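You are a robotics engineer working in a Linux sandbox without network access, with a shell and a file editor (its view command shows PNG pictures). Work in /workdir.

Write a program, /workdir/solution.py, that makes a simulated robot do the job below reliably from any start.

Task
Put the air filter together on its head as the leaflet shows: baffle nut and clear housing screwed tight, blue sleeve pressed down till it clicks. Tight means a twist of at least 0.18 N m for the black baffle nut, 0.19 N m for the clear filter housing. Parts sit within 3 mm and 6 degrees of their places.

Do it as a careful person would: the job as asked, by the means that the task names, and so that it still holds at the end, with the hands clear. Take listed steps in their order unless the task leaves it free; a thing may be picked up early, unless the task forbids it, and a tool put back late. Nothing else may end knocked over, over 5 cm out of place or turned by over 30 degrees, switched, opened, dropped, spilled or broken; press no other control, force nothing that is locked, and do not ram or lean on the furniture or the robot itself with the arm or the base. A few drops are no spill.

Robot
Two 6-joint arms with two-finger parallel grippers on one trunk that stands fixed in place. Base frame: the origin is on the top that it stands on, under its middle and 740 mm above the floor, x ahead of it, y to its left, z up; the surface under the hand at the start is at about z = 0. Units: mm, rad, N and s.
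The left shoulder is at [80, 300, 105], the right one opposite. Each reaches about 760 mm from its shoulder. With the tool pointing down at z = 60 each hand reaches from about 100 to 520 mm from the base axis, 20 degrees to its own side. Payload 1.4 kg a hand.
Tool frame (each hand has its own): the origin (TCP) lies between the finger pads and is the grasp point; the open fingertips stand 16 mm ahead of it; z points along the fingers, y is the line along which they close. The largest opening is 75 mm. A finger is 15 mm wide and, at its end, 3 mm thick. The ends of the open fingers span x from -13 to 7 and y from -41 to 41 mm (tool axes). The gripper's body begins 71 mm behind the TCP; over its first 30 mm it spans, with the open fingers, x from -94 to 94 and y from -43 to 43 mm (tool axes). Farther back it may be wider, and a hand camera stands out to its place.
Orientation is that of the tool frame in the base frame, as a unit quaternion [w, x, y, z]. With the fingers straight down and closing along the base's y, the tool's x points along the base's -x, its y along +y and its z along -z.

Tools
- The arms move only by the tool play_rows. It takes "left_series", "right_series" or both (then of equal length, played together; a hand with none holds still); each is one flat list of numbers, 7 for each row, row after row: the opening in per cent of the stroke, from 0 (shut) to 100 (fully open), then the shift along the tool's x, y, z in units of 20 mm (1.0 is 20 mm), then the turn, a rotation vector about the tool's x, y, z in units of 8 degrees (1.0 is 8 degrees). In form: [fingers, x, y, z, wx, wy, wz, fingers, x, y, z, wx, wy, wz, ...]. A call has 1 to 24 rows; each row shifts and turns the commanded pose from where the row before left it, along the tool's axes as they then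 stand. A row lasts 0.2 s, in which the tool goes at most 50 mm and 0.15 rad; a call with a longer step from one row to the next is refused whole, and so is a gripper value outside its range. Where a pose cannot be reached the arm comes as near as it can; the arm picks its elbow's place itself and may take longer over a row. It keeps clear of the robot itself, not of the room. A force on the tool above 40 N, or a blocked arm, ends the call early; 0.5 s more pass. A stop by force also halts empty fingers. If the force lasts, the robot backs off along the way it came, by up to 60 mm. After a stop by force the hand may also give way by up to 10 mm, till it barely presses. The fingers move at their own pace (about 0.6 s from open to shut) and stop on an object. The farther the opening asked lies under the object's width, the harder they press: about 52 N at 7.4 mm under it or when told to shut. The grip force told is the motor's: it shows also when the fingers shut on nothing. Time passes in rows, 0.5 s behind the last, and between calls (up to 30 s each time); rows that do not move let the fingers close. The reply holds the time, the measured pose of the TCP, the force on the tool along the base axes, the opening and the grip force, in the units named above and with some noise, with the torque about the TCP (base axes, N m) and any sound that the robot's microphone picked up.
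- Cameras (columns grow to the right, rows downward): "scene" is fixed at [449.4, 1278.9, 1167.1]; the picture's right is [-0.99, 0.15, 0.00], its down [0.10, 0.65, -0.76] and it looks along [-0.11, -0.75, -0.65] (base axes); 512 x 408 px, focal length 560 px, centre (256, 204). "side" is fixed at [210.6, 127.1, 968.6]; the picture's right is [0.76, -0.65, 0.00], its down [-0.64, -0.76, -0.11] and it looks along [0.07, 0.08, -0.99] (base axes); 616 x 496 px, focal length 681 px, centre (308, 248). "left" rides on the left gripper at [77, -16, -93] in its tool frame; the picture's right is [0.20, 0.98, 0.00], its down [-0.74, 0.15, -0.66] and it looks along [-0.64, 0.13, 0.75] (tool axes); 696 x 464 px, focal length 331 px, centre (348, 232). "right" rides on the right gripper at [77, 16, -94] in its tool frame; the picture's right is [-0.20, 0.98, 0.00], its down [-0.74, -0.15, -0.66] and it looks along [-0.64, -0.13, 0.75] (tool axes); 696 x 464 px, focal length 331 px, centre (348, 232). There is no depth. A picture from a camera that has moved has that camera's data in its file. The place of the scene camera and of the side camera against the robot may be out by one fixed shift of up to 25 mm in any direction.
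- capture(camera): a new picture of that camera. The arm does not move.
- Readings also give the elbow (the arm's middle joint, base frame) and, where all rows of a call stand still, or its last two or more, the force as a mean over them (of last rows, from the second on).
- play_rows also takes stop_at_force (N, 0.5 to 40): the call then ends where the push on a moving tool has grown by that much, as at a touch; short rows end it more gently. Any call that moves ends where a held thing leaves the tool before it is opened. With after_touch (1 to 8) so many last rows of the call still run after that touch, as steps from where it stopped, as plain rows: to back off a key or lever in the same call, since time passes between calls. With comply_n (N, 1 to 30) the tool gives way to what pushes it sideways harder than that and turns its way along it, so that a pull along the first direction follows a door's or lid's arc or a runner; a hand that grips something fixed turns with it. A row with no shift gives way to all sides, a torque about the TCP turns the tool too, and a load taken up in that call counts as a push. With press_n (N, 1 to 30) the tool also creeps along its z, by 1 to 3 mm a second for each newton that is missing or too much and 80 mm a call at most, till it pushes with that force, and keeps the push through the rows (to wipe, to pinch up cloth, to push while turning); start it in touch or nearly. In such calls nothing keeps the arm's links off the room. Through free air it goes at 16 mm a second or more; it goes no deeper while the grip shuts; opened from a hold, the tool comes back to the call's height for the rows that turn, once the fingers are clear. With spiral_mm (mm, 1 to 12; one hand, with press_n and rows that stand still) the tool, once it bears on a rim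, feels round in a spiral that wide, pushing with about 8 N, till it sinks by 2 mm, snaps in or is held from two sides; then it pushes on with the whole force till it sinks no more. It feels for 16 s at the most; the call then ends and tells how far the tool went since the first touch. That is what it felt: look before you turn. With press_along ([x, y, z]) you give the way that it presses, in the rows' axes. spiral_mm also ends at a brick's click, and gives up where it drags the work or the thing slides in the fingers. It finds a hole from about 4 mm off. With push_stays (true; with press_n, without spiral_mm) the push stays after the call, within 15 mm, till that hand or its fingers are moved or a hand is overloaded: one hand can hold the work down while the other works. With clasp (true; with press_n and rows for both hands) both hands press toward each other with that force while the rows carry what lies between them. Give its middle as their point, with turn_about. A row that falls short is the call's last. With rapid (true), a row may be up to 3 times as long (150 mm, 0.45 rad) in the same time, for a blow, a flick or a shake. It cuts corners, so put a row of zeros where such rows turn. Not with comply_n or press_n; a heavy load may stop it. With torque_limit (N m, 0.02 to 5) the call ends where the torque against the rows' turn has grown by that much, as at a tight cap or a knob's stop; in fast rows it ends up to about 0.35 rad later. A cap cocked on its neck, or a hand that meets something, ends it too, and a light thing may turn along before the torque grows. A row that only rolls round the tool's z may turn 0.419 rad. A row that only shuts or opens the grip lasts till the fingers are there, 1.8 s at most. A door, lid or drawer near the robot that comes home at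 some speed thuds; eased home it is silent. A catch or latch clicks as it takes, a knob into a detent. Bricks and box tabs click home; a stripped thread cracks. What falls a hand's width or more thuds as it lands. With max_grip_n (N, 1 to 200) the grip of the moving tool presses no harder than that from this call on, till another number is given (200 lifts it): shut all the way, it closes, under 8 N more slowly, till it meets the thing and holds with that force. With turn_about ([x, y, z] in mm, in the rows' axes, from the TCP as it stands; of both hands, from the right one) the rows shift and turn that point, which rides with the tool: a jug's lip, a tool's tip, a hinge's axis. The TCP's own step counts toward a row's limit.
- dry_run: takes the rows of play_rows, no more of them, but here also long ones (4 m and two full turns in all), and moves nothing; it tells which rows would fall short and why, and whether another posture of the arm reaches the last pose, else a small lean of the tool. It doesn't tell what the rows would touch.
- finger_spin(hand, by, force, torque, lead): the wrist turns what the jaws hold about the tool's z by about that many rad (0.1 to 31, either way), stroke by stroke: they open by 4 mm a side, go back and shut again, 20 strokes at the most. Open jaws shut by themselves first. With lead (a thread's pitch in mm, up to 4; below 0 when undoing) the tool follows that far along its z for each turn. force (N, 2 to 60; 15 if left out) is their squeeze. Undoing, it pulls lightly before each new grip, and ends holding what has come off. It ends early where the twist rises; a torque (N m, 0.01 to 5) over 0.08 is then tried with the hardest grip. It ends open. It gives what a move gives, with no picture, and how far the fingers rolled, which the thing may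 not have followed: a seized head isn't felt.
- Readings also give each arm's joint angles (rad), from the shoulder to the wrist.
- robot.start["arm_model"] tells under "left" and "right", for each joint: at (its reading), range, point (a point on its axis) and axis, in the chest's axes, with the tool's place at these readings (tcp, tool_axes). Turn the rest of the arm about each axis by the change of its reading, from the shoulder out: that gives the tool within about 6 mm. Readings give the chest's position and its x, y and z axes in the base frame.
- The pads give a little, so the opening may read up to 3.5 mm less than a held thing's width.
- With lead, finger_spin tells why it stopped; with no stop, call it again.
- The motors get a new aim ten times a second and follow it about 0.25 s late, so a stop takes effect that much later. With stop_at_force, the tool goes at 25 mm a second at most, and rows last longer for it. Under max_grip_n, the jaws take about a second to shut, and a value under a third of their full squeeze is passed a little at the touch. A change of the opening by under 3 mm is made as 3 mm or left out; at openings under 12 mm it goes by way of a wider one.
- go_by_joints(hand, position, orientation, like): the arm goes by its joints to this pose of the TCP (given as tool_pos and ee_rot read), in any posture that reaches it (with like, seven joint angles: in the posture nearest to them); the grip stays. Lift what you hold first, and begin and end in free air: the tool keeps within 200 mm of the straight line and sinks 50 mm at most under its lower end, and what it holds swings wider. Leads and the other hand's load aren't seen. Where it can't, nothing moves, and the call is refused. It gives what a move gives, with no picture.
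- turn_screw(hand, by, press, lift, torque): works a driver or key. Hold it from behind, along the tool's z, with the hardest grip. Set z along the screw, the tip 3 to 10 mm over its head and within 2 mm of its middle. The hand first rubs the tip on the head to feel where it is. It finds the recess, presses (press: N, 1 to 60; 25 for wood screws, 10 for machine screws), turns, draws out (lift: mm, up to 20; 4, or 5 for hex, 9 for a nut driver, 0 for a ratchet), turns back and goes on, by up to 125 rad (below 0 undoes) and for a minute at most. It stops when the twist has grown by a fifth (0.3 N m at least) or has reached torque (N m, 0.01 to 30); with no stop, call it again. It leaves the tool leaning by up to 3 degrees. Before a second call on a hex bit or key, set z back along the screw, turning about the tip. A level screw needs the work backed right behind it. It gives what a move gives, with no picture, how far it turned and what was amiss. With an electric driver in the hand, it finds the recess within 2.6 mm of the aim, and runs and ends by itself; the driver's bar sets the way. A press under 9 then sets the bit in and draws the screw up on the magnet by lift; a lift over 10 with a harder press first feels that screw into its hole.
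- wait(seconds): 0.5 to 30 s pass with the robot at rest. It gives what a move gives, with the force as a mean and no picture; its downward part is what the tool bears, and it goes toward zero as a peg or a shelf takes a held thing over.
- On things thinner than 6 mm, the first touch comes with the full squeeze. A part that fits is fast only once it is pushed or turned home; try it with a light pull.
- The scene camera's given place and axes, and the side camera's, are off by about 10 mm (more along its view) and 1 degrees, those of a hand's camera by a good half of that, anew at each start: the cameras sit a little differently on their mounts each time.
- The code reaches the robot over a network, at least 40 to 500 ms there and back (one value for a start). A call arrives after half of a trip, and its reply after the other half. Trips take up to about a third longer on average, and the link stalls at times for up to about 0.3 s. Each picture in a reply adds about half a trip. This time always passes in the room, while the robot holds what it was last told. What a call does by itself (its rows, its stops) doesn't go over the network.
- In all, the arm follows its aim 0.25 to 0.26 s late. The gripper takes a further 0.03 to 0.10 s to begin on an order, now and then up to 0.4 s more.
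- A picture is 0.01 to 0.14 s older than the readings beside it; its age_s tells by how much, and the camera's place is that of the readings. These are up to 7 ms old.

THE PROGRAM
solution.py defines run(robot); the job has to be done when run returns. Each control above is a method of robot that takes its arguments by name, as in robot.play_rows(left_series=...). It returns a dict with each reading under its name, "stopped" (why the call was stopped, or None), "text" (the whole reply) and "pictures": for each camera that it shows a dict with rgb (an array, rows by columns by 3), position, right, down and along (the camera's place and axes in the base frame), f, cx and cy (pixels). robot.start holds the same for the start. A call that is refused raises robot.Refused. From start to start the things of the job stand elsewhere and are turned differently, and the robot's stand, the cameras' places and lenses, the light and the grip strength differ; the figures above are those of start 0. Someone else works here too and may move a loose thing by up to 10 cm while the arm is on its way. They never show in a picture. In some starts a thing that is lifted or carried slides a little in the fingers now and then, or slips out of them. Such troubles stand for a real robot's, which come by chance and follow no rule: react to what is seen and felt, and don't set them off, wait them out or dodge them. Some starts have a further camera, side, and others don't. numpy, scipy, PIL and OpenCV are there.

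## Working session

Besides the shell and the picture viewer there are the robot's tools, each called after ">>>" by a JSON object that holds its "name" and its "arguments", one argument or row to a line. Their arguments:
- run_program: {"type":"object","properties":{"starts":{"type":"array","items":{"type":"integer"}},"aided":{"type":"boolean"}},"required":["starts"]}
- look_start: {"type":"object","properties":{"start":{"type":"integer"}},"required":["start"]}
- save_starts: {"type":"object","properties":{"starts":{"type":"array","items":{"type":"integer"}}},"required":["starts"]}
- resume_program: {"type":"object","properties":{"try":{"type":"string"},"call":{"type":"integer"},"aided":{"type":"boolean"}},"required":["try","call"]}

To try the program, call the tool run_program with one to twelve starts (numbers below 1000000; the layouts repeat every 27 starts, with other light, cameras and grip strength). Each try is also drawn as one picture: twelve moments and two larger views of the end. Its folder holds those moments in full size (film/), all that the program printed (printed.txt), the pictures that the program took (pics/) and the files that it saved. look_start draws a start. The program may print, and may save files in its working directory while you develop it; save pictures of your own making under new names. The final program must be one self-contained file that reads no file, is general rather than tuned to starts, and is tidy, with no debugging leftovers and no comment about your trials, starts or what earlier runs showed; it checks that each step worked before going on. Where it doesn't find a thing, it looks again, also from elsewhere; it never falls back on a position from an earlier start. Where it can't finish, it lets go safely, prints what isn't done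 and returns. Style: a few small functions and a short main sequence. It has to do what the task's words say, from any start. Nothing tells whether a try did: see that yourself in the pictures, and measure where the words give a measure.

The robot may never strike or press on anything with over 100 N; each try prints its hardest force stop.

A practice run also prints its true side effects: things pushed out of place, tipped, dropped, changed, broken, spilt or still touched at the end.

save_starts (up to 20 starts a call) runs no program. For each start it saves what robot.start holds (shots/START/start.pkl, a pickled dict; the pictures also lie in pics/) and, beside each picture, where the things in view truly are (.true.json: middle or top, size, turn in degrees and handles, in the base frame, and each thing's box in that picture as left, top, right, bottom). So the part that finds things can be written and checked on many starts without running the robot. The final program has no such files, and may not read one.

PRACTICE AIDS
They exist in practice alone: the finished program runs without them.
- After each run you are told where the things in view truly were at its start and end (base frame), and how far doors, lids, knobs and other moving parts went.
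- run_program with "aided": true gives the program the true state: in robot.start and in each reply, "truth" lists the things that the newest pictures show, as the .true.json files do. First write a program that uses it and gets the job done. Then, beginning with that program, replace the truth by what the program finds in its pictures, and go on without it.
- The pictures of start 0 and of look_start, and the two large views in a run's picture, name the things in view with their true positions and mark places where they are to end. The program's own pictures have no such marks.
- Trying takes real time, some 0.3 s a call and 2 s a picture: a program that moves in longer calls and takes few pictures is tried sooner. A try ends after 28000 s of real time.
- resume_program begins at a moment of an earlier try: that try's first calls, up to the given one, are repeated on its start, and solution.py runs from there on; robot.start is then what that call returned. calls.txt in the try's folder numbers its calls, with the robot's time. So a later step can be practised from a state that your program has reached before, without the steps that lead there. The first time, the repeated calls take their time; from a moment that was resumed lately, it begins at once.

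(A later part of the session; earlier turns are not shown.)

```bash
cd /workdir; grep -E "TROUBLE|PLAN|DRAG|  at |confirm|mount|measure filter head|stopped|NOW" runs/041_start1005/log.txt | sed -E 's/ +/ /g' | cut -c1-200 | head -70
```

```text
 measure filter head share 0.87 [-1.29 -0.04 0.31 0.03 0.22 -0.01] chi 1
 at filter housing [ 327.49 -329.9 23.4 ]
PLAN right filter housing -5.2 tilt -45 [[ 0. 0. 1. ]
mount [0.96 0.92 0.92]
 measure filter head share 0.91 [-7.68 -0.66 -3.41 0.56 -0.07 -3.41] chi 1
 measure filter head share 0.75 [-1.13 3.12 -2.24 0.36 0.88 0.09] chi 2
 measure filter head share 0.88 [-1.13 2.18 0.93 0.63 0.15 -0.16] chi 3
 confirm 0.75 [ 353.97 -309.61 18.04]
 at filter housing [ 319.16 -339.98 23.4 ]
#238 t=430 r play_r24 [ 264.2 -382.7 86.7] F -1.1 2.2 -0.3 M 0.0 -0.03 -0.01 op 0.0 7.5 stopped in row 1 (right hand): the held thing left the tool; the commanded pose is now the measured one {'stoppe
TROUBLE filter housing it slipped out of the fingers
 measure filter head share 0.90 [-1.47 0.07 -0.65 0.14 0.3 -0.1 ] chi 1
TROUBLE filter housing it is nowhere to be seen
 measure filter head share 0.90 [-2.75 1.08 -1.05 0.39 0.3 -0.24] chi 3
TROUBLE filter housing it is nowhere to be seen
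 measure filter head share 0.83 [-0.69 0.53 -1.02 0.2 0.07 0.03] chi 1
TROUBLE filter housing it is nowhere to be seen
 measure filter head share 0.92 [-0.75 1.01 -0.87 0.28 -0.01 -0.09] chi 1
 at filter housing [ 352.77 -446.38 23.4 ]
PLAN right filter housing -7.7 tilt 55 [[ 0. 0. 1. ]
mount [0.95 0.92 0.93]
 measure filter head share 0.89 [-12.37 3.57 0.05 0.08 0.1 -0.42] chi 0
 measure filter head share 0.80 [ 2.55 -2.75 -0.77 -0.1 -0.09 -0.45] chi 3
 measure filter head share 0.87 [-2.36 -0.42 -0.36 -0.07 0.25 0.05] chi 1
 confirm 0.79 [ 381.9 -428.71 19.84]
 at filter housing [ 340.9 -455.39 23.4 ]
TROUBLE filter housing it stands elsewhere
PLAN right filter housing -7.7 tilt 55 [[ 0. 0. 1. ]
mount [0.96 0.93 0.93]
 measure filter head share 0.89 [-0.8 3.8 0.27 0.21 0.09 0.58] chi 0
 measure filter head share 0.92 [ 2.79 -3.43 1.41 0.11 -0.36 -0.38] chi 4
 measure filter head share 0.80 [ 1.39 -1.94 0.44 0. -0.02 -0.15] chi 2
#365 t=634 r play_r11 [ 330.3 -427.4 269.3] F -0.2 0.9 -2.9 M 0.0 -0.05 0.01 op 65.0 0.0 stopped in row 8 (right hand): the force on the tool passed its limit at 40 N (the readings are from after the 
TROUBLE filter housing the arm was stopped on its way
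PLAN right filter housing -7.5 tilt 55 [[ 0. 0. 1. ]
mount [0.95 0.91 0.92]
 measure filter head share 0.84 [-1.56 2.81 -0.43 -0.13 0.17 0.28] chi 0
 measure filter head share 0.88 [ 0.6 -4.01 -0.99 -0.1 0.1 -0.41] chi 3
 measure filter head share 0.90 [-0.38 -1.07 0.12 0.02 0.11 -0.1 ] chi 1
 confirm 0.76 [ 383.05 -428.73 20.87]
 at filter housing [ 341.51 -455.18 23.4 ]
#391 t=674 r play_r2 [ 323.8 -462.1 37.8] F -1.9 0.4 1.1 M -0.01 0.04 -0.03 op 65.0 0.1 stopped in row 2 (right hand): the arm was blocked; the commanded pose is now the measured one {'the right forea
TROUBLE filter housing the hand met something
PLAN right filter housing -7.6 tilt -45 [[ 0. 0. 1. ]
mount [0.94 0.93 0.93]
 measure filter head share 0.88 [-0.53 0.13 -0.6 0.1 0.23 0.27] chi 0
 measure filter head share 0.89 [-0. -0.48 0.7 0.2 -0.15 -0.21] chi 1
 measure filter head share 0.89 [-0.7 0.92 0.67 0.05 0.07 -0.05] chi 1
 confirm 0.77 [ 383.95 -427.39 22.17]
 at filter housing [ 342.62 -453.21 23.4 ]
#419 t=716 r play_r2 [ 320.8 -461.5 38.6] F -3.3 1.2 2.6 M 0.03 0.04 -0.03 op 65.0 0.1 stopped in row 2 (right hand): the arm was blocked (forearm on something outside); the commanded pose is now t {'
#420 t=718 r play_r23 [ 321.9 -456. 49.6] F -1.4 -0.4 2.2 M 0.05 0.01 0.02 op 65.0 0.0 stopped in row 2 (right hand): the arm was blocked; the commanded pose is now the measured one {'the right forear
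TROUBLE filter housing the hand met something
#422 t=720 r play_r13 [ 321.8 -442.9 60.3] F -0.6 1.3 1.1 M 0.03 0.02 0.0 op 65.0 0.0 stopped in row 3 (right hand): the arm was blocked; the commanded pose is now the measured one {'the right forearm
TROUBLE filter housing the arm was stopped on its way
PLAN right filter housing -9.0 tilt 55 [[ 0. 0. 1. ]
mount [0.95 0.94 0.93]
 measure filter head share 0.91 [-1.31 0.04 -1.06 0.01 0.2 0.26] chi 0
 measure filter head share 0.92 [ 0.77 0.03 0.07 0.21 -0.06 -0.29] chi 1
 measure filter head share 0.91 [-0.88 2.28 0.24 0.2 0.19 0.18] chi 1
 confirm 0.80 [ 382.41 -429.21 21.97]
 at filter housing [ 340.29 -455.58 23.4 ]
PLAN left filter housing -3.1 tilt 37 
 confirm 0.40 [196.03 -79.61 1.59]
TROUBLE filter housing it is no longer in its place
 measure filter head share 0.79 [-0.55 0.1 0.78 -0.05 0.03 0.02] chi 1
 at filter housing [191.18 -71.01 50. ]
PLAN left filter housing -3.8 tilt 30 
 confirm 0.79 [188.76 -70.87 2.41]
 at filter housing [188.85 -69.61 50. ]
```

```bash
cd /workdir; grep -A1 -E "TROUBLE|PLAN|DRAG|  at |confirm|stopped|NOW" runs/042_start284/log.txt | grep -v -E "^(--|travel|  measure)" | sed -E 's/ +/ /g' | cut -c1-130 | head -70
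```

```text
 at filter element [439.81 -25.94 13. ]
PLAN right filter element -inf tilt 0 
DRAG [[ 0.15 -0.28 -0.95]
 [438.24 -26.53 44.15]] [-4.49 25.61 0. ]
 confirm 0.42 [419.08 -37.16 17.37]
 at filter element [444.73 -27.18 13. ]
PLAN right filter element -inf tilt 0 
DRAG [[ 0.4 -0.08 -0.91]
 [438.77 -31.11 43.63]] [-2.01 25.92 0. ]
 confirm 0.42 [429.91 -26.25 11.5 ]
 at filter element [436.47 -29.39 13. ]
PLAN right filter element -inf tilt 0 
DRAG [[ 0.47 -0. -0.88]
 [427.97 -34.48 43.13]] [ 4.9 25.53 -0. ]
 confirm 0.45 [470.1 -31.82 8.19]
 at filter element [439.39 -27.9 13. ]
PLAN right filter element -inf tilt 0 
DRAG [[ 0.38 -0.06 -0.92]
 [432.83 -32.08 43.75]] [ 2.15 25.91 -0. ]
 confirm 0.49 [456.37 -27.51 16.09]
 at filter element [433.62 -18.71 16. ]
PLAN left filter element -3.1 tilt 22 
#149 t=299 l play_r1 max_grip_n=60 [412.2 48.2 167. ] F -3.6 0.7 -1.9 M -0.01 -0.02 0.03 op 43.6 0.0 
 confirm 0.35 [440.84 -32.47 -3.6 ]
TROUBLE filter element it is no longer in its place
 at filter element [441.98 -26.42 13. ]
PLAN right filter element -inf tilt 0 
DRAG [[ 0.4 0.01 -0.92]
 [435.72 -31.79 43.65]] [-0.88 25.99 0. ]
 confirm 0.46 [425.62 -28.18 14.87]
 at filter element [439.57 -26.69 13. ]
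PLAN right filter element -inf tilt 0 
DRAG [[ 0.4 -0.1 -0.91]
 [433.01 -30.34 43.59]] [ 0.9 25.98 -0. ]
 confirm 0.45 [459.49 -29.96 13.05]
 at filter element [430.05 -25.64 16. ]
PLAN left filter element -3.6 tilt 22 
#180 t=361 l play_r1 max_grip_n=60 [424.2 18.6 172. ] F -1.1 0.6 -0.9 M 0.01 0.0 0.0 op 44.5 0.0 
 confirm 0.43 [441.9 -33.13 -2.78]
TROUBLE filter element it is no longer in its place
```

```bash
cd /workdir; grep -E "^#(391|419) " runs/041_start1005/log.txt | cut -c230-520; ls runs/042_start284/fits | grep sight | tr '\n' ' ' | cut -c1-600; grep -B2 -E "confirm" runs/042_start284/log.txt | grep "^#" | cut -c1-20 | tr '\n' ' '; ls runs/041_start1005/film; python3 - <<'EOF'
from PIL import Image
import glob
fs=sorted(glob.glob('/workdir/runs/041_start1005/film/*.png'))
W=Image.new('RGB',(1232,496))
for i,f in enumerate(fs[-3:-1]): W.paste(Image.open(f).convert('RGB'),(616*i,0))
W.save('/workdir/view/s.png')
EOF
```

```text
 to 32 N': '', 'stops so far': '2, the hardest at 40 N', 'stopped in row 2 (right hand)': 'the arm was blocked; the commanded pose is now the measured one'}
n something, up to 37 N': '', 'stops so far': '3, the hardest at 40 N', 'stopped in row 2 (right hand)': 'the arm was blocked (forearm on something outside); the commanded pose is now the measured one'}
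088_sight_element.pkl 090_sight_element.pkl 092_sight_element.pkl 094_sight_element.pkl 096_sight_element.pkl 101_sight_element.pkl 105_sight_element.pkl 107_sight_element.pkl 112_sight_element.pkl 116_sight_element.pkl 118_sight_element.pkl 120_sight_element.pkl 122_sight_element.pkl 127_sight_element.pkl 131_sight_element.pkl 133_sight_element.pkl 135_sight_element.pkl 140_sight_element.pkl 144_sight_element.pkl 146_sight_element.pkl 148_sight_element.pkl 151_sight_element.pkl 155_sight_element.pkl 157_sight_element.pkl 162_sight_element.pkl 166_sight_element.pkl 168_sight_element.pkl 173_si
#100 t=204 l play_r1 #111 t=230 l play_r1 #126 t=257 l play_r1 #139 t=282 l play_r1 #150 t=303 l play_r1 #161 t=326 l play_r1 #172 t=348 l play_r1 #181 t=365 l play_r1 00_363s.png
01_388s.png
02_432s.png
03_456s.png
04_482s.png
05_537s.png
06_567s.png
07_639s.png
08_672s.png
09_710s.png
10_795s.png
11_830s.png
```

View /workdir/view/s.png

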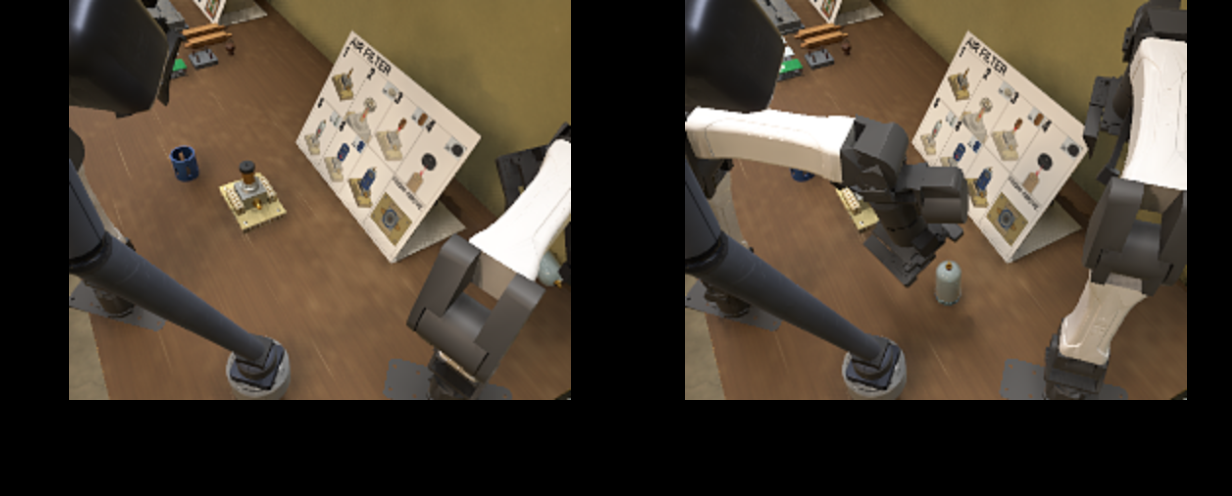

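```bash
cd /workdir && ls && wc -l src/*.py && cat src/z_main.py && cat src/j_look.py
```

```text
old
pics
resume.txt
runs
shots
solution.py
src
start0
tools
view
   82 src/a_geom.py
  182 src/b_vision.py
  140 src/c_things.py
  132 src/d_find.py
  113 src/e_kin.py
   45 src/f_route.py
   79 src/g_belief.py
  144 src/h_arm.py
  136 src/i_plan.py
  195 src/j_look.py
  291 src/k_steps.py
   46 src/z_main.py
 1585 total


# ---------------------------------------------------------------- the job

def mount(arm, part):
    """Do whatever the part needs next, until it is fast and seen to be home."""
    fasten = {NUT: screw_tight, HOUSING: screw_tight, SLEEVE: press_home}.get(part)
    fast, arm.sounds = fasten is None, ''
    for _ in range(30):
        try:
            if arm.load:
                insert(arm)
            elif part in arm.places:
                fetch(arm, part)
            elif (height := inspect(arm, part)) is None:
                locate(arm, part)
            elif fast and abs(height - part.seat) < 3:
                return
            elif fasten and height < part.caught:
                fast = fasten(arm, part)
            else:
                take_off_head(arm, part, height)
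        except (Trouble, arm.robot.Refused) as trouble:
            print(f'{part.name}: {trouble}')
            part.setbacks += 1
            note('TROUBLE', part.name, trouble)  #DEV
    raise Trouble(f'the {part.name} could not be mounted')


def run(robot):
    places, to_do = {}, list(PARTS)
    left, right = Arm(robot, 'left', places), Arm(robot, 'right', places)
    left.other, right.other = right, left
    try:
        fresh = not resumed(left, to_do)  #DEV
        wake(left)
        survey(left)
        fresh and checkpoint('survey', left)  #DEV
        while to_do:
            _NOW[0] = PARTS.index(to_do[0])  #DEV
            mount(left, to_do[0])
            to_do.pop(0)
            _NOW[0] += 1; checkpoint('done_' + PARTS[_NOW[0] - 1].name.split()[-1], left)  #DEV
    except Exception as trouble:
        print(f'Giving up, as {trouble}. Not done:', ', '.join(part.name for part in to_do))
    clear_away(left)


# ---------------------------------------------------------------- looking round

LOOKOUT, SWEEPS = (-0.05, 1.29, 1.48, 0.93, 2.0), ((-55, -35, -15, 5, 30), (17, -5, -25, -45))
SEARCH_POINTS = grid((170, 350, 530), (-220, -40, 140, 320, 500), [0])
HINT, SURE, CERTAIN = 0.15, 0.4, 0.7


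def wake(arm):
    """Raise the hand, and calibrate its camera against the fingers at three openings."""
    arm.travel(HIGH)
    fits = []
    for aperture in (75, 52, 28):
        arm.grip(aperture)
        fits.append(fit_mount(arm.picture(), arm.hand, arm.opening))
    arm.belief.mount = max(fits, key=lambda fit: fit[1])[0]
    note('mount', np.array([f[1] for f in fits]))  #DEV


def viewpoints(arm, point, distance, leans=(0, 0.6)):
    """Free postures from which the hand camera looks down on the point, past the fingers; the nearest first."""
    side, lean, roll = (RANDOM.uniform(*ends, (2500, 1)) for ends in ((0, 2 * np.pi), leans, (0, 2 * np.pi)))
    cameras = pose(point, side * Z) @ pose(turn=lean * X) @ pose(turn=roll * Z) @ DOWN @ pose(-distance * Z, -0.3 * X)
    q = posture_for(arm.hand, cameras @ inv(arm.belief.mount))
    q = q[arm.slack(q) > 0.08]
    if len(q):
        q = q[clearance(arm.hand, q, arm.carried(), arm.bodies() + [ABOVE_PARTS]) > 30]
    return q[np.argsort(np.linalg.norm(q - arm.posture, axis=1))]


def look_aslant(arm, point, axis=Z):
    """Look at the point from nearby, at a slant to the vertical and to the axis."""
    for distance in (200, 240, 300):
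        postures = viewpoints(arm, point, distance, (0.6, 0.9))
        eyes = (tool_at(arm.hand, postures) @ arm.belief.mount)[:, :3, 3]
        for posture in postures[np.abs(unit(eyes - point) @ axis) > 0.55][:1]:
            arm.travel(posture)
            return arm.look()
    return arm.look()


def see_head(arm, view, guess=None):
    found = arm.belief.measure(view, FIXTURE, HEAD, guess, 0.5)
    arm.places[FIXTURE] = arm.where(HEAD)
    return found


def learn_head(arm, view, sighting):
    see_head(arm, view, spun(sighting.pose, np.pi * (sighting.pose[:3, 0] @ arm.where(HEAD)[:3, 0] < 0)))


def calibrate(arm):
    """Look at the fixture from three sides, to learn the errors of the joints."""
    postures = viewpoints(arm, arm.places[FIXTURE][:3, 3] + 30 * Z, 270)
    for roll in (1.6, 0, -1.6):
        arm.travel(postures[np.argmin(np.abs(postures[:, 5] - roll) + np.abs(postures[:, 4] - np.pi / 2))])
        view = arm.look()
        sighting = find(view, FIXTURE, np.eye(4), 90, arm.places[FIXTURE][:3, 3])
        if sighting.score > SURE:
            learn_head(arm, view, sighting)


def sight(arm, view, part, rests):
    """The best sighting of the part in a view, leaving out all else that is known to stand there."""
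    own = [(ARM_FOOT, pose(BASES[arm.hand])), (ARM_LINK, links(arm.hand, view.read)[0])]
    arm.corrected(view)
    view.known = np.any([view.patch(T, piece) for body, T in arm.bodies(part) + own for piece in pieces(body)], 0)
    sighting = max((find(view, part, rest, 520 + 40 * min(part.setbacks, 6)) for rest in rests), key=lambda s: s.score)
    keep(view, part, sighting)  #DEV
    note('  sight', part.name, '%.2f' % sighting.score, sighting.pose[:3, 3] if sighting.score else '', sighting.rest[2, 2])  #DEV
    return sighting


def learn_place(arm, part, sighting):
    """Make a sighted part the arm's target."""
    T, rest = sighting.pose, sighting.rest
    if is_round(part, rest):
        T = frame(T[:3, 3], T[:3, 2], rest[:3, 0])
    arm.belief.rest = rest
    arm.belief.put(TARGET, T @ inv(rest), 1e-3 if is_round(part, rest) else 0.2)
    arm.belief.measure(sighting.view, part, TARGET, T, 0.3)
    arm.places[part] = arm.where(TARGET)
    part.last_seen = arm.places[part][:3, 3]
    note('   at', part.name, place(arm.places[part], part.height / 2 * Z))  #DEV


def sweep(arm):
    """Views of the table from high up, more of them if the fixture is not clear, and its sightings, the best first."""
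    arm.grip(0, 5)
    views, sightings = [], []
    for swings in SWEEPS:
        for swing in swings:
            arm.follow(np.array([[swing * DEG, *LOOKOUT]]))
            views.append(arm.look())
            sightings.append(find(views[-1], FIXTURE, np.eye(4)))
        sightings.sort(key=lambda s: -s.score)
        note('fixture', np.array([s.score for s in sightings]))  #DEV
        if sightings[0].score > SURE:
            break
    if sightings[0].score < SURE / 2:
        raise Trouble('the filter head was not found')
    return views, sightings


def survey(arm):
    """Place the fixture, the parts and the leaflet, and the wall behind that, which the other arm stands near."""
    views, sightings = sweep(arm)
    arm.belief.put(HEAD, sightings[0].pose)
    for sighting in sightings[:max(1, sum(s.score > SURE for s in sightings))]:
        arm.belief.moved(1.0)
        learn_head(arm, sighting.view, sighting)
    fixed = [View(picture) for name, picture in arm.robot.start['pictures'].items() if name not in BASES]
    stand = find_leaflet([arm.corrected(view) for view in views] + fixed)
    arm.places[LEAFLET] = stand @ LEAFLET_FACE
    arm.other.walls = [(WALL, stand @ pose(max(200, place(inv(stand), BASES[arm.other.hand])[1] + 110) * Y))]
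    calibrate(arm)
    for part in reversed(PARTS):
        sighting = max((sight(arm, view, part, part.rests[:1]) for view in views), key=lambda s: s.score)
        if sighting.score > SURE:
            arm.belief.moved(1.0)
            learn_place(arm, part, sighting)
    note('leaflet', (arm.places[LEAFLET] @ inv(LEAFLET_FACE))[:3, 3], 'head', arm.belief.x[HEAD] / [1, 1, DEG], 'offsets', arm.belief.x[OFFSET] / DEG)  #DEV


def search(arm, part):
    """Look for a part from one place after another, beginning where it was last seen and following up hints."""
    near, hints = part.last_seen * [1, 1, 0], []
    points = [near] + sorted(SEARCH_POINTS, key=lambda point: np.linalg.norm(point - near))
    while points and len(hints) < 40:
        postures = viewpoints(arm, points.pop(0), 300)
        if len(postures):
            arm.travel(postures[RANDOM.integers(len(postures) // 3 + 1)])
            sighting = sight(arm, arm.look(), part, part.rests)
            if sighting.score > HINT:
                middle = place(sighting.pose, part.height / 2 * Z) * [1, 1, 0]
                hints.append((middle, sighting))
                alike = [seen for there, seen in hints if np.linalg.norm(there - middle) < 25]
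                best = max(alike, key=lambda s: s.score)
                if best.score > SURE and sum(seen.score for seen in alike) > CERTAIN:
                    return best
                points[:0] = [middle] * (len(alike) < 4)
    arm.other.travel(HIGH)
    raise Trouble('it is nowhere to be seen')


def locate(arm, part):
    """Find a part that is not where it was. The nut may have fallen either way round."""
    sighting = search(arm, part)
    on_head(part, False)
    learn_place(arm, part, sighting)
    if part is NUT:
        view = look_aslant(arm, part.last_seen, sighting.pose[:3, 2])
        learn_place(arm, part, right_way_round(view, arm.places[part]))


def fit_on_head(view, head, part, tries):
    """The best fit of the part, partly hidden by the fixture, from the likeliest of these poses on the head."""
    def outline(eye):
        lines = part.outline(eye)
        return lines[~hidden(lines[:, 0] + T[2, 3] * Z, view.eye(head), FIXTURE.boxes, FIXTURE.solids)]

    on_head(part, False)
    T = tries[np.argmax(view.agreement(tries, part.outline(view.eye(raised(head, part.seat))), 1))]
    fit = view.fit(T, outline, T, spread((0.8, 0.8, 3), 1.5 * DEG), (4, 3, 2, 2))
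    on_head(part, True)
    note('INSPECT', part.name, '%.2f' % fit.share, twist(inv(head) @ fit.pose) / [1, 1, 1, DEG, DEG, DEG])  #DEV
    sketch(view, part, T, fit)  #DEV
    return fit


def inspect(arm, part):
    """How high the part stands on the head, square or askew, seen at a slant; None if it is not seen there."""
    on_head(part, True)
    view = look_aslant(arm, arm.places[FIXTURE][:3, 3] + (part.seat + part.height / 2) * Z)
    see_head(arm, view)
    head = arm.where(HEAD)
    square = raised(head, np.arange(part.seat - 4, part.entry))
    askew = RANDOM.choice(square, 5000) @ twisted(RANDOM.normal(0, [2.5, 2.5, 0.3, 0.05, 0.05, 0], (5000, 6)))
    for tries, least in ((square, SURE), (askew, SURE + 0.08)):
        fit = fit_on_head(arm.corrected(view), head, part, tries)
        if fit.share > least:
            return fit.pose[2, 3]


def see_load(arm, view):
    """Measure how the part sits in the fingers, whether it has slid or not, and mask it."""
    slid = copy.deepcopy(arm.belief)
    slid.P[HELD, HELD] += spread((5, 0.1, 5), (0, 0.15, 0))
    firm = arm.belief.measure(view, arm.load, HELD)
    up = arm.where(HELD)[2, :3]
    if firm < 0.8 and slid.measure(view, arm.load, HELD) > firm + 0.08 and slid.x[HELD][:3] @ up < 5:
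        arm.belief = slid
        note('  SLID', slid.x[HELD])  #DEV
    arm.corrected(view).cover(arm.where(HELD), arm.load.hull)
```

```bash
cd /workdir && cat src/k_steps.py
```

```text
# ---------------------------------------------------------------- taking and setting down

def clasp(arm, part, force):
    arm.grip(0, force)
    if abs(arm.opening - 2 * part.radius) > 6:
        release(arm, part)
        raise Trouble('the fingers missed it')


def take(arm, part, T):
    """Grip the part, which stands at T between the fingers, as the arm's load."""
    clasp(arm, part, 45)
    held = inv(arm.tool) @ T
    arm.belief.grasp = frame(held[:3, 3] * [1, 0, 1], held[:3, 2] * [1, 0, 1], held[:3, 0] * [1, 0, 1])
    arm.belief.reset(HELD, 0, spread((1.2, 0.6, 1.2), np.array([0.7, 1.5, 0.01]) * DEG))
    arm.load = part


def release(arm, part):
    arm.grip(gape(part))
    arm.withdraw()


def holding_at(arm, T):
    """The tool's pose that brings the load to T."""
    return T @ inv(arm.where(HELD)) @ arm.tool


def pick(arm, part, tilt, spin):
    """Take the part off the table, looking at it again and again on the way."""
    grasp, expected = spun(np.eye(4), spin) @ grasp_of(part, tilt), arm.places[part]
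    arm.grip(gape(part) + 14 * (part is NUT and expected[2, 2] == 0))
    arm.travel(posture_for(arm.hand, backed(expected @ grasp, HOVER)))
    sighting = confirm(arm.look(), part, expected)
    note('  confirm %.2f' % sighting.score, sighting.pose[:3, 3]); keep(sighting.view, part, sighting)  #DEV
    if sighting.score < 0.5:
        del arm.places[part]
        raise Trouble('it is no longer in its place')
    learn_place(arm, part, sighting)
    if np.linalg.norm(twist(inv(expected) @ arm.places[part]) * [1, 1, 1, 100, 100, 100]) > 14:
        raise Trouble('it stands elsewhere')
    for distance in (28, 8):
        arm.settle(backed(arm.where(TARGET) @ grasp, distance), 1.5)
        if not arm.belief.measure(arm.look(), part, TARGET):
            arm.withdraw()
            raise Trouble('it has been moved')
    arm.settle(arm.where(TARGET) @ grasp)
    take(arm, part, spun(arm.where(TARGET), spin))
    del arm.places[part]
    lifted = backed(arm.tool, HOVER)
    arm.slide(raised(arm.tool, 10))
    arm.slide(lifted, 25)
    see_load(arm, arm.look())


def set_down(arm, spots):
    """Set the load down gently on the first of the spots that the hand can serve."""
    part, grasp = arm.load, (inv(arm.where(HELD)) @ arm.tool)[None]
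    for lift, spot in itertools.product((2, 10, 25), spots):
        merit = reach_merits(arm, part, raised(spot, lift), grasp)[0]
        if merit.max() > -np.inf:
            break
    else:
        raise Trouble('there is no place to set it down')
    spot = spun(spot, SPINS[merit.argmax()])
    arm.travel(posture_for(arm.hand, raised(holding_at(arm, spot), 50)))
    see_load(arm, arm.look())
    arm.settle(raised(holding_at(arm, spot), 10 + lift), 2)
    arm.press(2, 8)
    arm.places[part], part.last_seen = spot, spot[:3, 3]
    release(arm, part)


def drag(arm, part):
    """Pull a part that no grasp reaches over the table with the shut fingers."""
    expected, (touch, shift) = arm.places[part], plan_drag(arm, part)
    note('DRAG', touch[:3, 2:].T, shift)  #DEV
    arm.grip(0, 20)
    arm.travel(posture_for(arm.hand, raised(touch, 40)))
    sighting = confirm(arm.look(), part, expected)
    note('  confirm %.2f' % sighting.score, sighting.pose[:3, 3]); keep(sighting.view, part, sighting)  #DEV
    if sighting.score > 0.5:
        learn_place(arm, part, sighting)
        moved = middle_of(part, arm.places[part]) - middle_of(part, expected)
        arm.settle(pose(moved + 10 * Z) @ touch, 2)
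        arm.press(3, 6)
        arm.follow(posture_for(arm.hand, pose(np.outer(SHARES, shift)) @ arm.tool), 8, **arm.pressing(3))
        arm.slide(raised(arm.tool, 50))
        part.last_seen = part.last_seen + shift


def clear_away(arm):
    """Set down what the hand still holds, and raise it."""
    try:
        if arm.load:
            set_down(arm, free_spots(arm, arm.load))
        arm.travel(HIGH)
    except (Trouble, arm.robot.Refused) as trouble:
        print(f'The {arm.hand} hand stays where it is: {trouble}')


def make_move(move, part):
    pick(move.arm, part, move.tilt, move.spin)
    if move.spot is not None:
        set_down(move.arm, [move.spot] + free_spots(move.arm, part))


def hand_over(move, part):
    """Let the idle arm calibrate itself, make the move and get out of the way again."""
    try:
        wake(move.arm)
        move.arm.belief.put(HEAD, move.arm.places[FIXTURE])
        calibrate(move.arm)
        make_move(move, part)
    finally:
        clear_away(move.arm)


def fetch(arm, part):
    """Take the part for the head; where no grasp serves for both, first bring it to a better place."""
    move = plan_move(arm, part, arm)
    if move.merit == -np.inf:
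        arm.travel(HIGH)
        arm.other.travel(HIGH)
        move = plan_move(arm, part, arm)
    if move.merit == -np.inf:
        move = plan_move(arm.other, part, arm)
    note('PLAN', move.arm.hand, part.name, '%.1f' % move.merit, 'tilt %.0f' % (move.tilt / DEG), '' if move.spot is None else move.spot[:3, 2:].T)  #DEV
    if move.merit == -np.inf:
        try:
            drag(arm, part)
        finally:
            del arm.places[part]
    elif move.arm is arm:
        make_move(move, part)
    else:
        hand_over(move, part)


# ---------------------------------------------------------------- work at the head

def stance(arm):
    """Where the load's lower face is, in the fixture's frame."""
    return (inv(arm.where(HEAD)) @ arm.where(HELD))[:3, 3]


def over_stud(arm, spin, height):
    """The tool's pose that holds the load on the stud's axis."""
    return holding_at(arm, spun(raised(arm.where(HEAD), height), spin))


def align(arm, spin):
    """Bring the load onto the stud's axis above the stack, checked by sight."""
    for _ in range(4):
        view = arm.look()
        see_load(arm, view)
        see_head(arm, view)
        note('align miss', stance(arm))  #DEV
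        miss = (stance(arm) - arm.load.entry * Z) * [1, 1, 0.3]
        if np.linalg.norm(miss) < 1.5 and angle(arm.where(HELD)[:3, 2], Z) < 2 * DEG:
            return
        arm.settle(over_stud(arm, spin, arm.load.entry))


def lower(arm, spin):
    """Lower the load to its guide in short steps, each making up for the drift of the last, unless it is held up."""
    lag = 0
    while stance(arm)[2] > arm.load.touch + 1 and lag < 6:
        goal = max(stance(arm)[2] - 5, (stance(arm)[2] + 3 * arm.load.touch) / 4 - 0.5)
        arm.slide(over_stud(arm, spin, goal), 6)
        lag = 0.7 * lag + stance(arm)[2] - goal


def sink(arm):
    """Let the load down until it is home or bears on something."""
    before = np.inf
    while arm.load.seat + 1.5 < stance(arm)[2] < before - 1.5:
        before = stance(arm)[2]
        arm.press(4, min(24, 2 + int((before - arm.load.seat) / 2.5)))


def coax(arm):
    """While the load is held up on the stud's shoulder, draw it toward the axis under light pressure."""
    for _ in range(4):
        if stance(arm)[2] > arm.load.caught:
            inward = unit((arm.where(HEAD) - arm.where(HELD))[:3, 3] * [1, 1, 0])
            arm.follow(posture_for(arm.hand, pose(np.outer(3 * SHARES, inward)) @ arm.tool), 0.7, **arm.pressing(2))
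    sink(arm)


def start_thread(arm):
    """Give the load a first turn under light pressure, and try by a pull whether its thread has caught."""
    axis = arm.where(HELD)
    arm.follow(posture_for(arm.hand, spun(axis, -FIRST_TURN * SHARES) @ inv(axis) @ arm.tool), **arm.pressing(3))
    before = stance(arm)[2]
    arm.press(-5, 3)
    if stance(arm)[2] > before + 3.5:
        raise Trouble('its thread did not catch')


def insert(arm):
    """Put the load on the head and let go of it."""
    part = arm.load
    if np.hypot(*stance(arm)[:2]) < 30:
        arm.slide(raised(arm.tool, part.entry + 3 - stance(arm)[2]), 8)
    merit = head_merits(arm, part, (inv(arm.where(HELD)) @ arm.tool)[None])[0]
    if merit.max() == -np.inf:
        return set_down(arm, free_spots(arm, part))
    spin = SPINS[merit.argmax()]
    arm.travel(posture_for(arm.hand, over_stud(arm, spin, part.entry + 3)))
    align(arm, spin)
    checkpoint('over_' + part.name.split()[-1], arm, spin=spin)  #DEV
    lower(arm, spin)
    if part is not HOUSING:
        sink(arm)
    if part in (RING, ELEMENT) and stance(arm)[2] > part.caught:
        coax(arm)
    if part is NUT or stance(arm)[2] > part.caught:
        arm.press(5, 2, spiral_mm=4)
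        sink(arm)
    if stance(arm)[2] > part.caught:
        raise Trouble('it did not go on')
    if part is NUT:
        start_thread(arm)
    on_head(part, True)
    release(arm, part)


def reach_onto_head(arm, part, height):
    """Bring the open fingers round a part on the head; returns the tool's poses along its longest clockwise stroke."""
    tilt, first, length = plan_stroke(arm, part, raised(arm.where(HEAD), height))
    note('STROKE', tilt / DEG, length / DEG)  #DEV
    if length < 0.5:
        raise Trouble('there is no room to grip it')
    stroke = spun(pose(height * Z), first - length * np.linspace(0, 1, 21)) @ grasp_of(part, tilt)
    if part is SLEEVE:
        stroke = stroke[10:]
    arm.grip(gape(part))
    way_in = arm.way_out(posture_for(arm.hand, arm.where(HEAD) @ stroke[0]))[::-1]
    arm.travel(way_in[0])
    arm.follow(way_in, 20)
    arm.settle(arm.where(HEAD) @ stroke[0], 2)
    see_head(arm, arm.look())
    arm.settle(arm.where(HEAD) @ stroke[0], 1.5)
    return arm.where(HEAD) @ stroke


def take_off_head(arm, part, height):
    """Take hold of a part that sits badly on the head."""
    grasp = reach_onto_head(arm, part, height)[0]
    take(arm, part, frame(arm.where(HEAD)[:3, 3] + height * Z, Z, np.cross(grasp[:3, 1], Z)))
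    on_head(part, False)


def turn_once(arm, part, stroke, force, pace, torque):
    """Grip, turn along the stroke and go back open. Tells whether the torque stopped the turn."""
    clasp(arm, part, force)
    stopped = arm.follow(posture_for(arm.hand, stroke[1:]), pace, torque_limit=torque)
    arm.grip(gape(part))
    reached = np.argmin(np.linalg.norm(turn_of(inv(stroke) @ arm.tool), axis=1))
    arm.follow(posture_for(arm.hand, stroke[reached::-1]), 42)
    arm.settle(stroke[0], 2)
    return 'torque' in (stopped or '')


def screw_tight(arm, part):
    """Run the part down its thread in quick strokes and tighten it in a slow one. Tells whether it is tight."""
    stroke = reach_onto_head(arm, part, part.seat + 1)
    checkpoint('stroke_' + part.name.split()[-1], arm, stroke=stroke)  #DEV
    tight = any(turn_once(arm, part, stroke, force=25, pace=35, torque=SNUG)
                and turn_once(arm, part, stroke, force=60, pace=12, torque=TIGHT) for _ in range(20))
    arm.withdraw()
    return tight


def press_home(arm, part):
    """Press the part down, harder and harder, until it is heard to click. Tells whether it was."""
    def clicked():
        return 'snap' in arm.sounds or 'click' in arm.sounds

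    if not clicked():
        reach_onto_head(arm, part, part.seat + 1)
        clasp(arm, part, 60)
        for force in (10, 15, 20, 25, 30):
            if not clicked():
                arm.press(force, 4)
        arm.press(1, 6)
        release(arm, part)
    return clicked()
```

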